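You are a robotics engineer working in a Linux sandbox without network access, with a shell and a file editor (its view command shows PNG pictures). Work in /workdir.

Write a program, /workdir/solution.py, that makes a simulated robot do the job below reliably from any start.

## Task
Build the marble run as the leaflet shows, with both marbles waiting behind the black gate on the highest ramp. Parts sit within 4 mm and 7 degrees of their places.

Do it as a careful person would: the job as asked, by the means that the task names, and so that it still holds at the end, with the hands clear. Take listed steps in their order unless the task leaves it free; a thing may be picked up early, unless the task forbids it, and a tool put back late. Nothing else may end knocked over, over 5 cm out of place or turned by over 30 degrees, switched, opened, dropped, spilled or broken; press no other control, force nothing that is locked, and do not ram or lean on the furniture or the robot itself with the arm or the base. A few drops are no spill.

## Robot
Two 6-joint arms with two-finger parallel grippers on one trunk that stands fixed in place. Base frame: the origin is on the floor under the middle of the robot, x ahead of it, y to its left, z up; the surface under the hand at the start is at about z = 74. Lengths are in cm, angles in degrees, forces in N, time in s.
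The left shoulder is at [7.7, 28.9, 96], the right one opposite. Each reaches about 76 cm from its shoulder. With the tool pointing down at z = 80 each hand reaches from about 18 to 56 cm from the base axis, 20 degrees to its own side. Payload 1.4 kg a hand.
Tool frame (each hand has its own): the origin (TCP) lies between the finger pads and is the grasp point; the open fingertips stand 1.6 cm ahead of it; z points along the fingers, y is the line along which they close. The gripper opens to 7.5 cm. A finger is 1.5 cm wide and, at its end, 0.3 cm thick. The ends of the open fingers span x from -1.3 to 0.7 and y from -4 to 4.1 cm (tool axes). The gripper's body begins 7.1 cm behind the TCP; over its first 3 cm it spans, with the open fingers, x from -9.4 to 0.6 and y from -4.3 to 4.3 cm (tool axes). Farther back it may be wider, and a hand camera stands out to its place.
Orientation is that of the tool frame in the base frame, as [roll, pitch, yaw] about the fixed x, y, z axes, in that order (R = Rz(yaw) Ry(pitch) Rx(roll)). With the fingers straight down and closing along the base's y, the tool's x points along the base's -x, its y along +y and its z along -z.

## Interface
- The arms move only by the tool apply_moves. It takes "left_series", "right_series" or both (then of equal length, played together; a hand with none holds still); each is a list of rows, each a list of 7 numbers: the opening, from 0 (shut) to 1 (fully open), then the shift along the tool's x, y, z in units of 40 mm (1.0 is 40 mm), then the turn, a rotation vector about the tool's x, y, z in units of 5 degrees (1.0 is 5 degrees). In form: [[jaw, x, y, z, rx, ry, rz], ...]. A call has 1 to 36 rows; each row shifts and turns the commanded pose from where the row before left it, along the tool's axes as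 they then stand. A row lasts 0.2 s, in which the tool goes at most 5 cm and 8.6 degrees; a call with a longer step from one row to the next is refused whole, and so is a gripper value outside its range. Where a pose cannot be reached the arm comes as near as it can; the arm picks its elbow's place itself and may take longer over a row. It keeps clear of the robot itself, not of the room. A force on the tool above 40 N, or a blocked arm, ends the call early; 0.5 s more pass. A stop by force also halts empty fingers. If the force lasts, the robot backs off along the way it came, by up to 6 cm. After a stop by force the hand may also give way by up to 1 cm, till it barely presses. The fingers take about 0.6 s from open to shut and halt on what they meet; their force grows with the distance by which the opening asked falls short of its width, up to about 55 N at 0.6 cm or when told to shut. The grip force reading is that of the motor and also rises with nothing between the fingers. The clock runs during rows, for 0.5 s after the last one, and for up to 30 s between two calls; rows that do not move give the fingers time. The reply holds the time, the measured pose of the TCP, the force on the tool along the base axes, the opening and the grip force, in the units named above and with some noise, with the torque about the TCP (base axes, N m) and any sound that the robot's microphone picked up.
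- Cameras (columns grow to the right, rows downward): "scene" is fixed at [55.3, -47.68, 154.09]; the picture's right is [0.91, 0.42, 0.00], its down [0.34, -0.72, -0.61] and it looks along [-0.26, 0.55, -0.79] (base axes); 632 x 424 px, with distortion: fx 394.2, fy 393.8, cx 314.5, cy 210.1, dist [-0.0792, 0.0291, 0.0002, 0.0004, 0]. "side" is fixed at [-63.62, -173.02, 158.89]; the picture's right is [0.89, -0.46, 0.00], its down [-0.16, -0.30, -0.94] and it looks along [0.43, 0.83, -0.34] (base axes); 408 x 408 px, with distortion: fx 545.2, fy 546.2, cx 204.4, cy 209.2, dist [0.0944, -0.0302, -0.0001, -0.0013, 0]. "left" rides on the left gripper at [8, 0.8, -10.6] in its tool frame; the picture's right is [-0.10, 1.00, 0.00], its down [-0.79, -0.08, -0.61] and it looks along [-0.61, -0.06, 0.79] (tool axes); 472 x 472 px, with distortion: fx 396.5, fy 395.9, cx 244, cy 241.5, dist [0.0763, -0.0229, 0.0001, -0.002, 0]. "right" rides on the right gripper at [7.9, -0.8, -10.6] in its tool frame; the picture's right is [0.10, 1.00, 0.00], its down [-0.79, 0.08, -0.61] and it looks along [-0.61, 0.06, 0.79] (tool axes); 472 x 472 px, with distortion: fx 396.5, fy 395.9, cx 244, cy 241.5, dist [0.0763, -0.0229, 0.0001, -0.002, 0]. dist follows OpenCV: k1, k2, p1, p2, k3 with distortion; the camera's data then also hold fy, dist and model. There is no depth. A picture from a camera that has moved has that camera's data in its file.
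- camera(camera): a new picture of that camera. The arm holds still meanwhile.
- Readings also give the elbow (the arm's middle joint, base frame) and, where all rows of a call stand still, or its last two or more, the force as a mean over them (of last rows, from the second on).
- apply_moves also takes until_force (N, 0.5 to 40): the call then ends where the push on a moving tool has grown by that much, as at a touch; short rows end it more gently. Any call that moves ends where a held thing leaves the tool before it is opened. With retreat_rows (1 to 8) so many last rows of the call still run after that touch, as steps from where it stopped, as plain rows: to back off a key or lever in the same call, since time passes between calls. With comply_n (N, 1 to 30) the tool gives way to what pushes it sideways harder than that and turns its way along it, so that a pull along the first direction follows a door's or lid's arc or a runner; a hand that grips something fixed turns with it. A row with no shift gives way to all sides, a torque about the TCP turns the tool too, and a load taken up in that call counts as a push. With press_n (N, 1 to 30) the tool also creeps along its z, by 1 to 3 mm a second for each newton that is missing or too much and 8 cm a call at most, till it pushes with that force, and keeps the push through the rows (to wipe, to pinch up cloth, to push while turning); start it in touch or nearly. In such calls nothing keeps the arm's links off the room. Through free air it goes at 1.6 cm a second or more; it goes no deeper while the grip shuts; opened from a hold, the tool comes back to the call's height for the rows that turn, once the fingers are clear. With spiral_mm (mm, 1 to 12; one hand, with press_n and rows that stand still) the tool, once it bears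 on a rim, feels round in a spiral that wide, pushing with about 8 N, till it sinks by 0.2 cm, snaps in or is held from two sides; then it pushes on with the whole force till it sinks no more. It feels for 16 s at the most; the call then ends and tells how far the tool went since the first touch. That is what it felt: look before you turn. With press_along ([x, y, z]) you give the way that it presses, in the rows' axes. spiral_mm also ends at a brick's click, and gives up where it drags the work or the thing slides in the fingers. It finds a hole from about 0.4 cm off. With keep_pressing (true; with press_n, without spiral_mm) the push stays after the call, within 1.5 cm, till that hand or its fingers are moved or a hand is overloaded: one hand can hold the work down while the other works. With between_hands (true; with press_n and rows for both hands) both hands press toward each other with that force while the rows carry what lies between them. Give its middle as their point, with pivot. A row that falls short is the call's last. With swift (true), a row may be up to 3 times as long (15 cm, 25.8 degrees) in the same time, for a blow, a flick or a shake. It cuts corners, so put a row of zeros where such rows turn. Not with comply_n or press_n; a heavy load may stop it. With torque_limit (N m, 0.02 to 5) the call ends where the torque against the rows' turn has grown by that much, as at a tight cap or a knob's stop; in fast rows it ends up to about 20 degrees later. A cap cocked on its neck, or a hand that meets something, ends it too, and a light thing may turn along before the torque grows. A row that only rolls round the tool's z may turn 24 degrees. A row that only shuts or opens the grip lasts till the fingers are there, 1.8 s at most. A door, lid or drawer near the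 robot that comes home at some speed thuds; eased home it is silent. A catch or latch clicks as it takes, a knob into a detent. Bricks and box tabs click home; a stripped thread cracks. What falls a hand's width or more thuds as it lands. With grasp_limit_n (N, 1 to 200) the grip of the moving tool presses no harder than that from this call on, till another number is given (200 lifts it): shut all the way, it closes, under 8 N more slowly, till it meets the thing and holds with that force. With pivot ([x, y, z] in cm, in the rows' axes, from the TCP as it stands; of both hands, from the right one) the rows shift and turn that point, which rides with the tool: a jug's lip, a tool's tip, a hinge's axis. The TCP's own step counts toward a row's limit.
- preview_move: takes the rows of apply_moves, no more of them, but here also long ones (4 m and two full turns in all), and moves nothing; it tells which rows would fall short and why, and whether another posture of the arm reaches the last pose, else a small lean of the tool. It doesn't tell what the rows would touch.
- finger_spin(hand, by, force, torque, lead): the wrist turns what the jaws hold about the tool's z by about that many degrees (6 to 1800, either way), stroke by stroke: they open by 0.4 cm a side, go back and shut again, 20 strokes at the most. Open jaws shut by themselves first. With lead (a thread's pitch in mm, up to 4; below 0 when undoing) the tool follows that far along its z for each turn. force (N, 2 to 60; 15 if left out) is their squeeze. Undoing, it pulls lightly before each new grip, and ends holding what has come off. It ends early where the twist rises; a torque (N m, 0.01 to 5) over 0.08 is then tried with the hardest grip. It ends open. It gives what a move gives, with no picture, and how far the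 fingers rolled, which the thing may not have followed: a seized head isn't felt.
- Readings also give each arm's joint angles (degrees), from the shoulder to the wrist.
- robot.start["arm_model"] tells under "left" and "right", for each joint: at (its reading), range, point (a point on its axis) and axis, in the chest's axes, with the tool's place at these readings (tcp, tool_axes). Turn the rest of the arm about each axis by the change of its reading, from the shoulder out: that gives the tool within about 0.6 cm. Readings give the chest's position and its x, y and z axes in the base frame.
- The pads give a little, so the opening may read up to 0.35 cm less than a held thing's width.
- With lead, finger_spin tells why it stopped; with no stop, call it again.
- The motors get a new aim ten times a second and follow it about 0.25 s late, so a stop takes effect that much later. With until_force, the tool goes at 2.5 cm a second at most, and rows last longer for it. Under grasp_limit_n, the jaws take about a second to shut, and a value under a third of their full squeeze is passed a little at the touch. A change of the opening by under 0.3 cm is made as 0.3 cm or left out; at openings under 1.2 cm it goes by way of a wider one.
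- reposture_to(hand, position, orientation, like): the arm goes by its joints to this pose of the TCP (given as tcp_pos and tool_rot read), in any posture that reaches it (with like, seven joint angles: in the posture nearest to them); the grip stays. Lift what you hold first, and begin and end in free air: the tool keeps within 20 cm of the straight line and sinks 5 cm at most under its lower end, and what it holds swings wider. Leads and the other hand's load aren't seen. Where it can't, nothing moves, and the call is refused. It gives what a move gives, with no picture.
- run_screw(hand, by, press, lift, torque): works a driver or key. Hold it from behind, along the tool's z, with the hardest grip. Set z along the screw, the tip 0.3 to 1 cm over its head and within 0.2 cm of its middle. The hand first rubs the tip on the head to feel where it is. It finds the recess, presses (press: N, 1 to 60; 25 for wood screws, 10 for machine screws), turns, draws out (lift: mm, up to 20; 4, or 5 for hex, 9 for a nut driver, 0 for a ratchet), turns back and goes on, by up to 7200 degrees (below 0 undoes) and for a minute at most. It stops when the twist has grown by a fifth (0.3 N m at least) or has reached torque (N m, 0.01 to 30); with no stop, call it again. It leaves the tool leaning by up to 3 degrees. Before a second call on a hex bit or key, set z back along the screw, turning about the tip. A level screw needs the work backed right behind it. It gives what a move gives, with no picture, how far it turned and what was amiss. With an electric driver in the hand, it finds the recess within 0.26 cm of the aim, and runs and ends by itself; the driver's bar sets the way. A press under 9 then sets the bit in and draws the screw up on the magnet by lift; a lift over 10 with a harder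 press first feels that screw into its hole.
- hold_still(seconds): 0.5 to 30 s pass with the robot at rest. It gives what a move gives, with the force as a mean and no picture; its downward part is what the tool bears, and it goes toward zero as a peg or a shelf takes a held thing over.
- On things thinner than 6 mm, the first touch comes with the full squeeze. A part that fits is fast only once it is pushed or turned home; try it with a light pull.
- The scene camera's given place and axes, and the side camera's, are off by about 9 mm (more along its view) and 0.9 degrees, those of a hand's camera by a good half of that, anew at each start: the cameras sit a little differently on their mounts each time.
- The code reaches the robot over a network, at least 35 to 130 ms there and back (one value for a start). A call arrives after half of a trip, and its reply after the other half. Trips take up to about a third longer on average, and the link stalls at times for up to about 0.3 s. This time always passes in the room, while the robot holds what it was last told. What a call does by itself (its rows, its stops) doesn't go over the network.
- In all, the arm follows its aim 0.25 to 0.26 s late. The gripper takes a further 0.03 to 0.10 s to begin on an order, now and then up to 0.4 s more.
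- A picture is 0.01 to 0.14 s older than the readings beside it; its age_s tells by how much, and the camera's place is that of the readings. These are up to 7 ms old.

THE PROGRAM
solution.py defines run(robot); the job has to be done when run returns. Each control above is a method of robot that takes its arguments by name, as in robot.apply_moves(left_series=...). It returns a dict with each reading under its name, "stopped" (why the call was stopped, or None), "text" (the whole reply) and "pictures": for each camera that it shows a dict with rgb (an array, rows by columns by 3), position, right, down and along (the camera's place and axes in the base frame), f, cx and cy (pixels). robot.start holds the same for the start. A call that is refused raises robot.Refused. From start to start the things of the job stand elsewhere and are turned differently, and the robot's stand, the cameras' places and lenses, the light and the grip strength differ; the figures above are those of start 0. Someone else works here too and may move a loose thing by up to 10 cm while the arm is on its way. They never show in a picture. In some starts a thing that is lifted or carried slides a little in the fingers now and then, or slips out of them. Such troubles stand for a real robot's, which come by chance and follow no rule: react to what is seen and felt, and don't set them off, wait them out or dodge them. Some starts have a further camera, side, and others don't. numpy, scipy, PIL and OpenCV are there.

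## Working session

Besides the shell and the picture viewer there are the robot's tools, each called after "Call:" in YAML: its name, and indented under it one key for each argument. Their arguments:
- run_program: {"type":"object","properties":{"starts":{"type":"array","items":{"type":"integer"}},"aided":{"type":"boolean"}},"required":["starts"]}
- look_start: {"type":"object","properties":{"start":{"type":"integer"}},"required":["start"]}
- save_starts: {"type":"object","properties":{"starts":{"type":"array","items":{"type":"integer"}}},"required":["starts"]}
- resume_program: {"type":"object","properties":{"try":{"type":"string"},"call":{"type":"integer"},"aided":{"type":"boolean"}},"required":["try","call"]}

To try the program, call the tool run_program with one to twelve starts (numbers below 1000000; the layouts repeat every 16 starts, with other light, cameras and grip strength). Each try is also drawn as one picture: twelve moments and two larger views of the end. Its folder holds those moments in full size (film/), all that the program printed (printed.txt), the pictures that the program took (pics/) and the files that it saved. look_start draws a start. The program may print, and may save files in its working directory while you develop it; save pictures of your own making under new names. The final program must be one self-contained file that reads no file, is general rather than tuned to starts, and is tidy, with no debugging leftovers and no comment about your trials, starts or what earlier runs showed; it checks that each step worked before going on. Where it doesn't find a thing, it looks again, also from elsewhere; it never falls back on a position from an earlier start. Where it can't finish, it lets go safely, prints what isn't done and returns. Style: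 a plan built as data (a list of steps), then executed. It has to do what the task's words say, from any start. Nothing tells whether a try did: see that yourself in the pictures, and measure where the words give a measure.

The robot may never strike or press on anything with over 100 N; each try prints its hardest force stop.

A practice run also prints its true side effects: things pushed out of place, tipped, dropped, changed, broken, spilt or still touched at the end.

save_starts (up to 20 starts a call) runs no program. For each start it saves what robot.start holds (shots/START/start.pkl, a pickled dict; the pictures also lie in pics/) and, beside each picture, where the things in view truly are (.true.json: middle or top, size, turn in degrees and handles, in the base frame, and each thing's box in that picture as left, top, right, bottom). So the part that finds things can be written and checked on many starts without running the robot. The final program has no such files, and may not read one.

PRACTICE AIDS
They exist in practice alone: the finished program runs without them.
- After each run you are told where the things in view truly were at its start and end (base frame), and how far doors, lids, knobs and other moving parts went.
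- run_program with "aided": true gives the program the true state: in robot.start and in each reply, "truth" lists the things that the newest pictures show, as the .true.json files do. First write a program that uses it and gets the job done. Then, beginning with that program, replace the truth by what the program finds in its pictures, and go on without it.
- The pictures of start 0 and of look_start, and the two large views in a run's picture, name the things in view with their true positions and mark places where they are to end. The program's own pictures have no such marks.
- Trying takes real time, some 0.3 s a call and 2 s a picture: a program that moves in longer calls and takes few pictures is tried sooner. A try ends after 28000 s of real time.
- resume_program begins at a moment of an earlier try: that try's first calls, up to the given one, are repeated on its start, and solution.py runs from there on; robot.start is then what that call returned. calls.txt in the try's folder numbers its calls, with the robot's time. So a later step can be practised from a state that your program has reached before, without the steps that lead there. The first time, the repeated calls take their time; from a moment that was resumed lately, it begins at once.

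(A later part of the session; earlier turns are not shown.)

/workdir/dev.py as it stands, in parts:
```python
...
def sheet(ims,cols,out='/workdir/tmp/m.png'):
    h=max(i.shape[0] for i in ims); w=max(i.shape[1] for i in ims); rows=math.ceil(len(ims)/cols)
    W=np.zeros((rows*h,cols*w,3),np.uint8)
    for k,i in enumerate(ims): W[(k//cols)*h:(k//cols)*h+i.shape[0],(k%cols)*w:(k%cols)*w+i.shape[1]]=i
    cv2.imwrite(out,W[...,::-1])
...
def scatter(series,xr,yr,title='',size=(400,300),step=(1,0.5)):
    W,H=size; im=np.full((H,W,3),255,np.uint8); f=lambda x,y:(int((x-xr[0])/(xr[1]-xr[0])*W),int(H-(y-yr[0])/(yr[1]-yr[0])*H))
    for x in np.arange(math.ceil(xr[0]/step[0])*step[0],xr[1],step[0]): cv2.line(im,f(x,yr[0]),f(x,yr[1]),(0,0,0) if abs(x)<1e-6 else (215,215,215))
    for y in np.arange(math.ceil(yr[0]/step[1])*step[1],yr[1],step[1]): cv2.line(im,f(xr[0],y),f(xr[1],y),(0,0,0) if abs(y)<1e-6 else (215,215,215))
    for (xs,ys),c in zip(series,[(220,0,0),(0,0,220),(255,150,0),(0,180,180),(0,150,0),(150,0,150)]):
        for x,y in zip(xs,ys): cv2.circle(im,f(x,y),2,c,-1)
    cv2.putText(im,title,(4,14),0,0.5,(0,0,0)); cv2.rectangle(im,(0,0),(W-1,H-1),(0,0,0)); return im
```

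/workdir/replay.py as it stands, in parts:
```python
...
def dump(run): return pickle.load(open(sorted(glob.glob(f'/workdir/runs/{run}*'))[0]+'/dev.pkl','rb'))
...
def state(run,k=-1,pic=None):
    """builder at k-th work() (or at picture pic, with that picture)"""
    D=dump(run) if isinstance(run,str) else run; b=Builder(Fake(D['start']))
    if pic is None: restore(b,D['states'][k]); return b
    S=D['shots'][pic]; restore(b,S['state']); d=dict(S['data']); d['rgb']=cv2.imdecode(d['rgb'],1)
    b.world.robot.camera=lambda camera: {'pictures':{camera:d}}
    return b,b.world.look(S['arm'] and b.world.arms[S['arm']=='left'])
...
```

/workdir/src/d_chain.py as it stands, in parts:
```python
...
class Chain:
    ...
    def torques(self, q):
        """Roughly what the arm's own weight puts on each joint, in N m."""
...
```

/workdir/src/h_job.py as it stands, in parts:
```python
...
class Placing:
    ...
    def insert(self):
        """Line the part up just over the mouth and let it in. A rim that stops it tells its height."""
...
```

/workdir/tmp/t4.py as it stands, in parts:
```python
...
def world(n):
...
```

```bash
cd /workdir; ./lg 016 "WORK cup" -v | head -95
```

```text
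[36c 13p] WORK cup
[36c 13p] route cup [32.89 -22.91 76.13] ['take right 1.5 [.2 . 2.3] [. . -1.]', 'put right 1.1 [.2 . 2.3] [. . -1.]']
[37c 13p] . follow right [.02 -.16 .41 -.23 -.76 .12]
[38c 13p] . follow right [-.13 .23 -.02 .12 -.64 .11]
[39c 14p] loose cup [32.76 -22.79 76.16] .74/163 [-.12 .12 .03 .17 .29 -.]
[41c 15p] loose cup [32.73 -22.63 76.17] .73/163 [-.03 .16 .01 .15 .37 -.]
[43c 15p] grip right 0 6.02
[45c 16p] held by right .66/145 [.02 .02 . .02 .05 -.02]
[45c 16p] WORK cup
[45c 16p] route cup [32.62 -22.71 80.49] ['put right 1.1 [.2 . 2.3] [-. -. -1.]']
[48c 16p] . follow right [-.01 -.49 .74 -.43 .08 -.32]
[50c 17p] . see h 3.54 miss [1.04 .33 1.81 -3.49 -.46] held .58/145 [-.01 .02 .02] build .78/122 [.03 -.14 .03]
[52c 18p] . see h .72 miss [.1 -.07 .08 .14 -.06] held .62/145 [.01 -.02 .09] build .76/107 [-.01 . .03]
[53c 18p] . pulse [. . . -.12 .31 .] -> [.12 -.11 .2 -.5 .59 .] K [1. 1.]
[54c 19p] . see h .66 miss [-.16 .04 .68 .87 -.05] held .59/145 [-.02 .02 -.14] build .76/110 [-.07 .06 .01]
[55c 19p] . pulse [. . . .27 -.29 .] -> [.01 .01 . -. -.4 .] K [1. 1.]
[56c 20p] . see h .69 miss [-.09 -.07 .39 .69 -.02] held .60/145 [-. -. -.01] build .75/108 [-. .02 -.]
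[57c 20p] . pulse [. . . .24 .08 .] -> [-.03 -. . . .01 -.] K [1.2 .8]
[58c 21p] . see h .68 miss [-.09 -.06 .4 .7 -.02] held .60/145 [-. . .01] build .76/108 [.02 -.02 .]
[59c 21p] . pulse [. . . .23 .08 .] -> [-.02 . -.01 .28 .01 .] K [1.37 .85]
[60c 22p] . see h .70 miss [.03 -.03 .45 .39 -.02] held .61/145 [.01 -.01 .11] build .76/109 [. -.02 .]
[61c 22p] . pulse [. . . -.03 .11 .] -> [.09 .03 -.06 .02 .21 -.] K [.8 .91]
[62c 23p] . see h .68 miss [-.01 .05 .78 .58 -.03] held .60/145 [-.01 .01 -.13] build .75/112 [-.02 .07 -.]
[63c 23p] . pulse [. . . . -.16 .] -> [-.06 -. .01 .01 -.12 -.] K [.91]
[64c 24p] . see h .69 miss [. .02 .62 .52 -.02] held .61/145 [.01 -.01 .07] build .74/112 [.01 -.03 .]
[64c 24p] lined up h .69 [. .02 .62 .52 -.02] bias [. . .] TRUE [5.95 6.63 2.1] yaw -167 tilt 0 err [.01 .05 -.01] base [41.3, -2.3]-94
[66c 24p] . follow right [.15 -.72 .02 .39 .58 -.15]
[68c 25p] . see h .01 miss [-.15 -.11 -.09 .57 -.28] held .55/145 [.04 -.04 .52] build .76/100 [.01 -.05 .01]
[68c 25p] pressed to -.58: h .01 F [.4 .4 -1.2] slid [.04 -.04 .52] TRUE [5.96 6.53 1.4] yaw -167 tilt 0 err [-. .05 .01] base [41.3, -2.3]-94
[69c 25p] . follow right [.09 -.4 -.39 .7 .13 -.18]
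[71c 26p] . see h .01 miss [-.15 -.12 -.14 .62 -.28] held .60/133 [. -. .] build .75/100 [.01 -. -.01]
[71c 26p] pressed to -.50: h .01 F [.5 . .1] slid [. -. .] TRUE [5.96 6.53 1.4] yaw -167 tilt 0 err [-.01 .05 .01] base [41.3, -2.3]-94
[72c 26p] grip right 7.5 7.5
[74c 27p] CHECK cup .67/153 [-.05 -.05 . -.33 -.28 .01] TRUE [5.96 6.53 1.4] yaw -167 tilt 0 err [-.01 .03 .] base [41.3, -2.3]-94
[74c 27p] WORK blue post
[74c 27p] route blue post [36.71 -30.57 77.62] ['take right 1.4 [. . 2.2] [.2 . -1.]', 'put right .4 [. . 2.2] [.2 . -1.]']
[78c 27p] . follow right [.07 .39 -.82 .81 .3 .23]
[79c 28p] loose blue post [36.56 -30.49 77.64] .69/137 [-.16 .08 .02 -.4 .09 -1.08]
[81c 29p] loose blue post [36.62 -30.52 77.84] .81/138 [.06 -.03 .19 -.24 .58 1.08]
[83c 29p] grip right 0 1.9
[85c 30p] held by right .61/93 [-.03 -. .07 .31 -.05 .03]
[85c 30p] WORK blue post
[85c 30p] route blue post [36.63 -30.52 82.25] ['put right .4 [. . 2.3] [.2 -. -1.]']
[86c 30p] . follow right [.02 .08 .6 -.78 -.31 .]
[89c 31p] . see h 5.74 miss [1. 1. 3.12 -3.36 -.55] held .60/94 [.04 -.05 .18] build .79/396 [-.1 . -.07]
[91c 32p] . see h 2.83 miss [.08 -.01 -.05 -.31 -.07] held .58/94 [-.05 .06 .06] build .75/352 [-.02 .06 .02]
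[92c 32p] . pulse [. . . -.12 .15 .09] -> [-.04 -.07 .08 -.14 .01 -.01] K [.84 .82 1.]
[93c 33p] . see h 2.81 miss [.06 -.03 -.06 -.35 .04] held .58/94 [-.01 .01 .05] build .75/357 [.03 -.02 .01]
[94c 33p] . pulse [. . . -.07 .17 .] -> [.04 . -. -.1 .29 .] K [.83 .94]
[95c 34p] . see h 2.85 miss [-.05 .05 .13 .01 .02] held .58/94 [.01 -.02 -.03] build .75/361 [-.02 .03 -.]
[96c 34p] . pulse [. . . . -.19 .] -> [.05 -. .02 .02 -.28 -.] K [.95]
[97c 35p] . see h 2.80 miss [.02 -.05 -.12 -.41 .16] held .58/94 [-.02 .02 .01] build .75/362 [-.03 .03 -.]
[98c 35p] . pulse [. . . . .14 .] -> [.01 -. . . .09 .] K [.84]
[99c 36p] . see h 2.82 miss [.01 -.01 -.03 -.42 .18] held .56/94 [. -. .01] build .75/362 [-.01 .01 -.]
[99c 36p] lined up h 2.82 [.01 -.01 -.03 -.42 .18] bias [. . .] TRUE [5.88 -.89 3.3] yaw -180 tilt 0 err [.03 -.01 .02] base [41.3, -2.3]-94
[103c 37p] . see h 1.25 miss [-.43 -.58 -2.51 1.08 -.12] held .63/68 [-.08 .06 -1.33] build .74/307 [.01 .03 .01]
[103c 37p] pressed to 1.50: h 1.25 F [1.3 1.8 -1.3] slid [-.08 .06 -1.33] TRUE [5.99 -1.08 1.8] yaw -180 tilt 0 err [-.08 .01 -.05] base [41.3, -2.3]-94
[104c 37p] . follow right [.07 -1.06 -.07 .74 -.21 .09]
[106c 38p] . see h .35 miss [-.85 -.93 -2.57 2.47 -.24] held .63/60 [-.01 . -.17] build .73/278 [.02 -.03 -.02]
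[106c 38p] pressed to -.50: h .35 F [1.9 .9 .6] slid [-.01 . -.17] TRUE [5.99 -1.08 .9] yaw -180 tilt 1 err [-.13 .01 -.05] base [41.3, -2.3]-94
[108c 39p] . see h 3.00 miss [.1 .17 1.39 .29 -.07] held .47/93 [.08 -.07 1.41] build .76/360 [-. -.07 .01]
[109c 39p] . pulse [. . . -.32 -.22 -.12] -> [.1 -.01 .02 -.37 -.2 -.3] K [.8 .88 1.]
[110c 40p] . see h 2.96 miss [.01 .01 .98 .42 -.21] held .52/94 [.02 -.02 .03] build .75/362 [-.02 .05 -.]
[110c 40p] lined up h 2.96 [.01 .01 .98 .42 -.21] bias [. . .] TRUE [5.78 -.9 3.4] yaw -180 tilt 1 err [.07 . .07] base [41.3, -2.3]-94
[114c 41p] . see h 1.39 miss [-.43 -.42 -1.36 1.32 -.61] held .47/70 [-.02 .02 -.49] build .76/287 [.06 -.03 -.02]
[114c 41p] pressed to 1.50: h 1.39 F [4.4 4.1 -.5] slid [-.02 .02 -.49] TRUE [5.99 -1.08 1.9] yaw -179 tilt 1 err [-.02 .06 -.01] base [41.3, -2.3]-94
[115c 41p] . follow right [.04 -1.4 .38 .49 .05 -.11]
[117c 42p] . see h .46 miss [-.88 -.68 -1.98 2.72 -.31] held .50/60 [.04 -.04 .27] build .72/277 [. .02 .01]
[117c 42p] pressed to -.50: h .46 F [2.7 2.2 .4] slid [.04 -.04 .27] TRUE [5.99 -1.08 .9] yaw -180 tilt 1 err [.04 .08 .06] base [41.3, -2.3]-94
[118c 42p] . follow right [-.01 -.34 .64 -.37 -.29 -.1]
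[119c 43p] . see h 2.88 miss [.1 -.1 -.13 .13 .05] held .55/94 [-.01 .02 .18] build .75/361 [. -.07 .02]
[120c 43p] . pulse [. . . -.05 .35 -.14] -> [.05 -.02 .02 -.06 .32 -.1] K [.77 .88 .86]
[121c 44p] . see h 2.87 miss [.05 -.04 .1 .21 -.02] held .54/94 [-.02 .02 .06] build .76/360 [.01 .02 .01]
[122c 44p] . pulse [. . . . .12 -.32] -> [.01 -.04 .1 -.08 -. -.5] K [.9 .89]
[123c 45p] . see h 2.85 miss [.03 -.03 .11 .14 -.38] held .55/94 [-.01 .01 .02] build .75/361 [-. .02 -.01]
[123c 45p] lined up h 2.85 [.03 -.03 .11 .14 -.38] bias [. . .] TRUE [5.88 -.99 3.4] yaw -179 tilt 1 err [-.01 .06 -.05] base [41.3, -2.3]-94
[125c 45p] . follow right [.02 -.04 .64 -.67 -.04 .]
[127c 46p] . see h 1.46 miss [-.51 -.12 .03 1.82 -.4] held .53/72 [.18 -.19 1.09] build .75/304 [-.05 .03 .01]
[127c 46p] pressed to 1.50: h 1.46 F [3.7 2. .2] slid [.18 -.19 1.09] TRUE [5.99 -1.08 1.8] yaw -180 tilt 0 err [.19 .15 .16] base [41.3, -2.3]-94
[128c 46p] . follow right [.09 -1.24 . .96 .88 .02]
[130c 47p] . see h .65 miss [-.88 -.34 -.61 2.89 -.33] held .49/64 [.03 -.03 .4] build .72/270 [.04 .01 -.01]
[130c 47p] pressed to -.50: h .65 F [2.3 2.7 .8] slid [.03 -.03 .4] TRUE [5.99 -1.08 .9] yaw -180 tilt 0 err [.24 .16 .24] base [41.3, -2.3]-94
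[132c 48p] . see h 2.89 miss [.02 -.22 -1.78 .13 .11] held .52/96 [-.07 .03 -1.82] build .76/356 [. -.02 -.01]
[133c 48p] . pulse [. . . .2 .49 .] -> [.01 .02 .01 .2 .7 -.] K [1.33 1.]
[134c 49p] . see h 2.80 miss [-.07 -.1 -1.14 -.07 .28] held .53/94 [-.1 .14 .25] build .76/361 [-.06 -.04 -.01]
[135c 49p] . pulse [. . . .22 .09 -.14] -> [.01 -.02 .02 .33 -. -.1] K [1.34 .83 .75]
[136c 50p] . see h 2.81 miss [.08 .03 -.8 -.29 .13] held .56/94 [-.02 .03 .03] build .74/354 [.02 .04 .]
[137c 50p] . pulse [. . . -.16 .08 .] -> [.01 -.06 .08 -.25 -.01 -.01] K [.76 .9]
[138c 51p] . see h 2.77 miss [.02 -.04 -.89 -.26 .21] held .53/94 [-.02 .02 .06] build .75/358 [-. .01 .01]
[139c 51p] . pulse [. . . . .11 -.1] -> [-.03 -.02 .14 -.05 .01 -.09] K [.97 .79]
[140c 52p] . see h 2.74 miss [.06 .01 -.87 -.3 .1] held .55/94 [.01 -.01 -.04] build .74/351 [.03 . .01]
[141c 52p] . pulse [. . . -.11 .09 .] -> [. .02 -. .08 -. -.] K [.69 1.05]
[142c 53p] . see h 2.75 miss [.07 .04 -.86 -.3 .06] held .54/94 [.01 -.02 -.03] build .75/355 [-.02 -.01 -.]
[143c 53p] . pulse [. . . -.15 .05 .] -> [.03 -.02 .04 -.35 -.01 -.] K [.83 1.12]
[144c 54p] . see h 2.70 miss [-.06 -.09 -1.07 -.09 .14] held .55/94 [-.01 .02 .04] build .74/359 [-.02 .02 .]
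```

```bash
cd /workdir; ./lg 016 "WORK blue" | grep "pressed\|lined" | sed 's/slid.*TRUE/T/; s/\[[^]]*\] bias/b/; s/yaw//; s/err.*base//' | sed -n 10,80p | cut -c1-110
```

```text
[151c 57p] lined up h 2.67 b [. . .] TRUE [5.98 -.99 3.1]  -180 tilt 1  [41.3, -2.3]-94
[155c 58p] pressed to 1.50: h 1.62 F [1. -.1 -1.2] T [5.98 -.99 2.]  -180 tilt 0  [41.3, -2.3]-94
[158c 59p] pressed to -.50: h .61 F [2.8 2.2 -.1] T [5.99 -1.08 .9]  -180 tilt 0  [41.3, -2.3]-94
[162c 61p] lined up h 2.82 b [. . .] TRUE [5.98 -.89 3.3]  -180 tilt 1  [41.3, -2.3]-94
[166c 62p] pressed to 1.50: h 1.79 F [1.4 .6 -.6] T [5.98 -.99 2.1]  -180 tilt 0  [41.3, -2.3]-94
[169c 63p] pressed to -.50: h .63 F [-.6 -.6 .] T [5.98 -.99 .9]  -180 tilt 0  [41.3, -2.3]-94
[173c 65p] lined up h 2.86 b [. . .] TRUE [5.98 -.89 3.3]  -180 tilt 1  [41.3, -2.3]-94
[177c 66p] pressed to 1.50: h 1.69 F [4.6 4.4 .7] T [5.98 -.99 2.2]  -180 tilt 0  [41.3, -2.3]-94
[180c 67p] pressed to -.50: h .43 F [. .8 .4] T [5.99 -1.08 .9]  -180 tilt 1  [41.3, -2.3]-94
[203c 78p] lined up h 2.81 b [. . .] TRUE [5.88 -.99 3.2]  -180 tilt 1  [41.3, -2.3]-94
[207c 79p] pressed to 1.50: h 1.19 F [4.7 2.8 -.7] T [5.99 -1.08 1.7]  -180 tilt 0  [41.3, -2.3]-94
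[210c 80p] pressed to -.50: h .39 F [-.7 .1 .5] T [5.99 -1.08 .9]  -180 tilt 1  [41.3, -2.3]-94
[216c 83p] lined up h 3.08 b [. . .] TRUE [5.78 -.9 3.6]  -180 tilt 1  [41.3, -2.3]-94
[220c 84p] pressed to 1.50: h 1.42 F [.5 .1 -.5] T [5.99 -1.08 1.9]  -179 tilt 0  [41.3, -2.3]-94
[223c 85p] pressed to -.50: h .47 F [5.3 4.8 -.2] T [5.99 -1.08 .9]  -180 tilt 0  [41.3, -2.3]-94
[233c 90p] lined up h 2.79 b [. . .] TRUE [5.88 -.99 3.3]  -180 tilt 1  [41.3, -2.3]-94
[237c 91p] pressed to 1.50: h 1.50 F [-1.9 -.4 .4] T [5.99 -1.08 1.9]  -180 tilt 0  [41.3, -2.3]-94
[240c 92p] pressed to -.50: h .50 F [4.5 3.4 1.] T [5.99 -1.08 .9]  -180 tilt 0  [41.3, -2.3]-94
[244c 94p] lined up h 2.84 b [. . .] TRUE [5.88 -.99 3.3]  -180 tilt 1  [41.3, -2.3]-94
[248c 95p] pressed to 1.50: h 1.43 F [3.5 2.6 .2] T [5.99 -1.08 1.9]  -180 tilt 0  [41.3, -2.3]-94
[251c 96p] pressed to -.50: h .50 F [3.2 3.6 2.1] T [5.99 -1.08 .9]  -180 tilt 0  [41.3, -2.3]-94
[263c 102p] lined up h 2.76 b [. . .] TRUE [5.88 -.99 3.2]  -180 tilt 1  [41.3, -2.3]-94
[267c 103p] pressed to 1.50: h 1.27 F [4.9 3.5 .1] T [5.99 -1.08 1.7]  -180 tilt 0  [41.3, -2.3]-94
[270c 104p] pressed to -.50: h .42 F [1.5 2. .8] T [5.99 -1.08 .9]  -180 tilt 1  [41.3, -2.3]-94
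[274c 106p] lined up h 2.95 b [. . .] TRUE [5.88 -.89 3.4]  -180 tilt 1  [41.3, -2.3]-94
[278c 107p] pressed to 1.50: h 1.36 F [4.7 2.7 .2] T [5.99 -1.08 1.8]  -180 tilt 0  [41.3, -2.3]-94
[281c 108p] pressed to -.50: h .50 F [3.7 3. .3] T [5.99 -1.08 .9]  -180 tilt 1  [41.3, -2.3]-94
[302c 118p] lined up h 2.66 b [. . .] TRUE [5.98 -.99 3.1]  -180 tilt 1  [41.3, -2.3]-94
[306c 119p] pressed to 1.50: h 1.42 F [5.2 2.7 -.6] T [5.99 -1.08 1.9]  -180 tilt 1  [41.3, -2.3]-94
[309c 120p] pressed to -.50: h .43 F [2.5 2.3 1.1] T [5.99 -1.08 .9]  -180 tilt 1  [41.3, -2.3]-94
[319c 125p] lined up h 2.73 b [. . .] TRUE [5.88 -.99 3.2]  -180 tilt 1  [41.3, -2.3]-94
[323c 126p] pressed to 1.50: h 1.77 F [4.6 3.3 .3] T [5.99 -1.08 2.2]  -180 tilt 1  [41.3, -2.3]-94
[326c 127p] pressed to -.50: h .49 F [2.5 2.4 1.] T [5.99 -1.08 .9]  -180 tilt 1  [41.3, -2.3]-94
[336c 132p] lined up h 2.51 b [. . .] TRUE [5.99 -1.08 3.]  -180 tilt 1  [41.3, -2.3]-94
[340c 133p] pressed to 1.50: h 1.84 F [4.9 3.5 .6] T [5.99 -1.08 2.2]  -180 tilt 0  [41.3, -2.3]-94
[343c 134p] pressed to -.50: h .44 F [6.6 4.7 2.] T [5.99 -1.08 .9]  -180 tilt 1  [41.3, -2.3]-94
[345c 135p] lined up h 2.95 b [. . .] TRUE [5.88 -.89 3.4]  -180 tilt 1  [41.3, -2.3]-94
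[349c 136p] pressed to 1.50: h 1.57 F [5.7 4.2 .2] T [5.99 -1.08 1.9]  -180 tilt 1  [41.3, -2.3]-94
[352c 137p] pressed to -.50: h .63 F [6.1 5.1 1.2] T [5.99 -1.08 .9]  -180 tilt 1  [41.3, -2.3]-94
[373c 147p] lined up h 2.23 b [. . .] TRUE [6.09 -1.08 2.4]  -179 tilt 2  [41.3, -2.3]-94
[377c 148p] pressed to 1.50: h 2.00 F [5.3 5.3 .9] T [6.08 -.98 2.1]  -179 tilt 1  [41.3, -2.3]-94
[380c 149p] pressed to -.50: h .83 F [5.2 5.6 .4] T [6.09 -1.08 .9]  -179 tilt 2  [41.3, -2.3]-94
[402c 159p] lined up h 1.14 b [. . .] TRUE [6.03 -.97 1.3]  -180 tilt 4  [39.5, -.8]-99
[406c 160p] pressed to 1.50: h 1.16 F [-1.8 -1.8 -.5] T [6.03 -.97 1.3]  -180 tilt 2  [39.5, -.8]-99
[409c 161p] pressed to -.50: h .79 F [-1.7 -2.9 1.] T [6.03 -.97 .9]  -180 tilt 1  [39.5, -.8]-99
[433c 172p] lined up h 2.82 b [. . .] TRUE [5.93 -.98 3.3]  -180 tilt 1  [39.5, -.8]-99
[437c 173p] pressed to 1.50: h 2.42 F [-1.9 -1.9 -.3] T [5.81 -.9 2.9]  -180 tilt 0  [39.5, -.8]-99
[449c 179p] lined up h 2.74 b [-. .03 -.08] TRUE [5.83 -1. 3.1]  -180 tilt 0  [39.5, -.8]-99
[453c 180p] pressed to 1.50: h 1.48 F [.4 -.2 -1.1] T [5.94 -1.08 1.8]  -180 tilt 1  [39.5, -.8]-99
[456c 181p] pressed to -.50: h .49 F [-1.9 -2.5 .4] T [5.94 -1.08 .9]  -180 tilt 1  [39.5, -.8]-99
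[468c 187p] lined up h 3.16 b [-. .03 -.08] TRUE [5.62 -.93 3.6]  -180 tilt 1  [39.5, -.8]-99
[472c 188p] pressed to 1.50: h 1.47 F [.5 .2 -.7] T [5.94 -1.08 1.8]  -180 tilt 1  [39.5, -.8]-99
[475c 189p] pressed to -.50: h .49 F [-1.9 -.4 1.1] T [5.94 -1.08 .9]  -180 tilt 1  [39.5, -.8]-99
[479c 191p] lined up h 3.22 b [-. .03 -.08] TRUE [5.71 -.92 3.6]  -180 tilt 1  [39.5, -.8]-99
[483c 192p] pressed to 1.50: h 1.43 F [.7 -.6 -.8] T [5.94 -1.08 1.9]  -180 tilt 1  [39.5, -.8]-99
[486c 193p] pressed to -.50: h .45 F [-.3 -.2 1.1] T [5.94 -1.08 .9]  -180 tilt 1  [39.5, -.8]-99
[492c 196p] lined up h 3.17 b [-. .03 -.08] TRUE [5.7 -.82 3.6]  -180 tilt 1  [39.5, -.8]-99
[496c 197p] pressed to 1.50: h 1.60 F [. -.1 -.8] T [5.94 -1.08 2.1]  -180 tilt 1  [39.5, -.8]-99
[499c 198p] pressed to -.50: h .44 F [-.9 -.9 .] T [5.94 -1.08 .9]  -180 tilt 1  [39.5, -.8]-99
[505c 201p] lined up h 2.94 b [-. .03 -.08] TRUE [5.73 -1.02 3.3]  -180 tilt 1  [39.5, -.8]-99
[509c 202p] pressed to 1.50: h 1.66 F [1.3 2. -.2] T [5.94 -1.08 2.]  -180 tilt 1  [39.5, -.8]-99
[512c 203p] pressed to -.50: h .48 F [-1.3 -.1 1.] T [5.94 -1.08 .9]  -180 tilt 1  [39.5, -.8]-99
```

```bash
cd /workdir; ./lg 016 "352c" -v | head -52 | sed 's/held.*build/b/' | cut -c1-130
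```

```text
[352c 137p] . see h .63 miss [-.88 -.39 -.76 3.09 -.52] b .72/274 [.05 -. .]
[352c 137p] pressed to -.50: h .63 F [6.1 5.1 1.2] slid [.03 -.03 .34] TRUE [5.99 -1.08 .9] yaw -180 tilt 1 err [.21 .14 .23] base
[353c 137p] . follow right [.16 -.49 .67 -.52 .18 -.13]
[354c 138p] . see h 2.91 miss [.06 -.35 -1.67 .18 -.14] b .76/361 [. -.06 .]
[355c 138p] . pulse [. . . .27 .83 .] -> [-. -.08 .7 -.01 1.1 -.] K [1.44 .99]
[356c 139p] . see h 2.74 miss [.02 .13 -.54 .76 -.23] b .74/351 [-.03 -. .02]
[357c 139p] . pulse [. . . -.16 -.25 .] -> [.07 -.01 .44 -.36 -.19 .] K [.4 .72]
[358c 140p] . see h 2.86 miss [.16 .77 3.47 .51 -.01] b .75/329 [.03 .08 -.02]
[359c 140p] . pulse [. . . -1. -1.4 -.29] -> [.04 -.05 .34 -.83 -.61 -.4] K [.4 .76 .77]
[360c 141p] . see h 2.63 miss [.01 .24 .34 1.06 -.33] b .74/319 [-.02 .09 -.01]
[361c 141p] . pulse [. . . -.25 -.5 .] -> [.06 .01 .01 .01 .11 .1] K [.53 .96]
[362c 142p] . see h 2.60 miss [. .21 .24 1.04 -.28] b .75/337 [-.02 .01 .]
[363c 142p] . pulse [. . . -.22 -.45 .] -> [. -.05 .12 -.11 -.01 -.1] K [.72 1.16]
[364c 143p] . see h 2.59 miss [-.03 .22 .07 1.27 -.33] b .75/331 [-.02 .02 .01]
[365c 143p] . pulse [. . . -.17 -.51 .] -> [.01 -.02 .12 -.16 .1 .01] K [.8 1.36]
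[366c 144p] . see h 2.54 miss [-.05 .19 -.12 1.3 -.3] b .75/332 [.01 . -.01]
[367c 144p] . pulse [. . . -.11 -.5 .] -> [-. -.01 .17 -.12 .1 -.] K [.8 1.56]
[368c 145p] . see h 2.67 miss [-.13 .68 3.33 1.78 -.03] b .75/323 [-.03 -.03 -.02]
[369c 145p] . pulse [. . . -.39 -1.5 -.33] -> [-.05 -.07 .54 -.68 -.19 -.3] K [.79 1.76 .68]
[370c 146p] . see h 2.42 miss [-.24 .53 1.98 2.26 -.04] b .74/318 [-.01 .06 .04]
[371c 146p] . pulse [. . . -.11 -1.5 -.35] -> [. .04 .31 -.32 -.01 -.4] K [.59 1.9 .7]
[372c 147p] . see h 2.26 miss [-.31 .42 1.32 2.44 -.34] b .75/302 [-.02 -.03 -.02]
[373c 147p] . pulse [. . . .08 -1.44 -.12] -> [-.01 -.02 .09 -.1 .01 -.] K [1.64 1.9 .66]
[373c 147p] lined up h 2.23 [-.32 .42 1.29 2.49 -.33] bias [. . .] TRUE [6.09 -1.08 2.4] yaw -179 tilt 2 err [.33 .2 .33] base [41
[375c 147p] . follow right [-.07 -.76 .42 .27 1.64 .23]
[377c 148p] . see h 2.00 miss [-.41 .31 .71 1.79 -.1] b .75/309 [.11 -.12 .]
[377c 148p] pressed to 1.50: h 2.00 F [5.3 5.3 .9] slid [-.01 .01 -.1] TRUE [6.08 -.98 2.1] yaw -179 tilt 1 err [.32 .15 .39] base
[378c 148p] . follow right [.09 -1.95 .85 .55 1.36 .2]
[380c 149p] . see h .83 miss [-.93 -.07 -.5 3.5 -.07] b .73/274 [-.01 .04 .]
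[380c 149p] pressed to -.50: h .83 F [5.2 5.6 .4] slid [.03 -.03 .14] TRUE [6.09 -1.08 .9] yaw -179 tilt 2 err [.34 .25 .42] base 
[381c 149p] resync right
[382c 149p] . follow right [.04 1.34 1.66 -1.81 .29 .25]
[383c 150p] . see h 1.08 miss [-.85 .2 -.06 2.66 .25] b .69/284 [-.45 .18 .39]
[384c 150p] . pulse [. . . .91 -1.5 -.2] -> [-.09 .03 -.05 .43 -1.81 .] K [1.77 1.9 .76]
[385c 151p] . see h 1.07 miss [-.83 .15 -.82 1.17 .22] b .75/251 [-.5 .3 -.11]
[386c 151p] . pulse [. . . .99 -1.5 .14] -> [.04 .06 -.01 .12 -.91 .7] K [1.9 1.7 .9]
[387c 152p] . see h 1.09 miss [-.78 .12 -1.18 .26 .28] b .75/253 [-.29 .21 -.1]
[388c 152p] . pulse [.28 . . 1.02 -.98 .45] -> [.21 -.03 .06 -.03 -.3 .9] K [1. 1.9 1.9 .7]
[389c 153p] . see h 1.10 miss [-.76 .11 -1.3 -.09 .35] b .73/266 [-.19 .19 -.04]
[390c 153p] . pulse [.29 . . .98 -.88 .47] -> [.25 -.02 .04 -.01 -.19 1.] K [1.06 1.9 1.9 .5]
[391c 154p] . see h 1.10 miss [-.74 .09 -1.41 -.27 .31] b .71/276 [-.18 .18 -.02]
[392c 154p] . pulse [.29 . . .96 -.79 .54] -> [.22 .01 -.01 .05 -.1 .91] K [1.09 1.9 1.9 .4]
[393c 155p] . see h 1.11 miss [-.72 .08 -1.45 -.37 .28] b .72/279 [-.15 .13 -.02]
[394c 155p] . pulse [.29 . . .94 -.74 .58] -> [.18 .05 -. -.03 -.09 .79] K [1.16 1.9 1.9 .4]
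[395c 156p] . see h 1.10 miss [-.72 .03 -1.71 -.39 .34] b .76/254 [-.12 .13 -.05]
[396c 156p] . pulse [.3 . . .98 -.65 .55] -> [.22 -. -. . -.01 .9] K [1.27 1.9 1.9 .4]
[397c 157p] . see h 1.11 miss [-.7 .02 -1.76 -.43 .32] b .71/281 [-.12 .13 -.01]
[398c 157p] . pulse [.3 . . .97 -.59 .56] -> [.06 -.06 .08 -.05 .01 .19] K [1.33 1.9 1.9 .4]
[399c 158p] . see h 1.10 miss [-.7 -.01 -1.85 -.43 .44] b .72/278 [-.04 .03 .]
[400c 158p] . pulse [.3 . . 1. -.55 .46] -> [.23 .03 . .05 .09 .71] K [1.53 1.9 1.9 .6]
[401c 159p] . see h 1.10 miss [-.7 -.03 -1.8 -.3 .36] b .72/269 [-.12 .09 -.02]
[402c 159p] . pulse [.28 . . 1.01 -.54 .49] -> [.12 -.06 .01 -.02 -.01 .5] K [1.59 1.9 1.9 .4]
```

```bash
cd /workdir; cat > tmp/f1.py <<'EOF'
import sys; sys.path.insert(0,'/workdir')
from replay import *
R=[[] for j in range(6)]
for run in sys.argv[1:]:
    D=dump(run); b=state(D); A={a.name:a for a in b.world.arms}
    for name,q0,aim0,aims,q1,F,c in D['sends']:
        a=A[name]; tau=a.chain.torques(q1)
        if len(aims)==4:
            for j in range(6):
                if aims[1,j]==aims[0,j] and abs(q1[j]-q0[j])>0.1: R[j].append((tau[j],2*np.sign(q1[j]-q0[j]),aims[-1,j]-q1[j],name=='left',0))
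        if len(aims)<6: continue
        for j in range(6):
            d=aims[-4,j]-aims[max(-len(aims),-7),j]
            lead=aims[-2,j]-aims[-1,j]
            if abs(q1[j]-q0[j])>1.0 and abs(d)>0.15 and lead*d>0 and abs(aims[-2,j]-q1[j])<3.5 and (len(aims)>14 or j!=1 or lead<0): R[j].append((tau[j],np.sign(lead),aims[-2,j]-q1[j],name=='left',abs(d)))
ims=[]
for j in range(1,5):
    X=np.array(R[j]); S=[(X[(X[:,1]==s)&(X[:,3]==l),0],X[(X[:,1]==s)&(X[:,3]==l),2]) for s,l in ((1,0),(-1,0),(1,1),(-1,1),(2,0),(-2,0))]
    r=(X[:,0].min()-.1,X[:,0].max()+.1); ims.append(scatter(S,r,(-3,3),f'j{j+1} tau {r[0]:.1f}..{r[1]:.1f}',(420,300)))
    for s in (1,-1):
        Y=X[X[:,1]==s]; M=np.c_[np.ones(len(Y)),Y[:,0]]; c=np.linalg.lstsq(M,Y[:,2],rcond=None)[0]; print(j+1,s,len(Y),c,np.std(Y[:,2]-M@c).round(2))
sheet(ims,2)
EOF
python3 tmp/f1.py 014 016
```

```text
2 1 17 [0.61 0.09] 0.21
2 -1 65 [-0.27 -0.15] 0.22
3 1 63 [-0.26  0.18] 0.37
3 -1 61 [-0.5  -0.24] 0.48
4 1 52 [ 1.15 -0.42] 0.39
4 -1 87 [-0.99  0.05] 0.63
5 1 17 [ 0.71 -1.11] 0.31
5 -1 25 [-0.82 -1.24] 0.45
```

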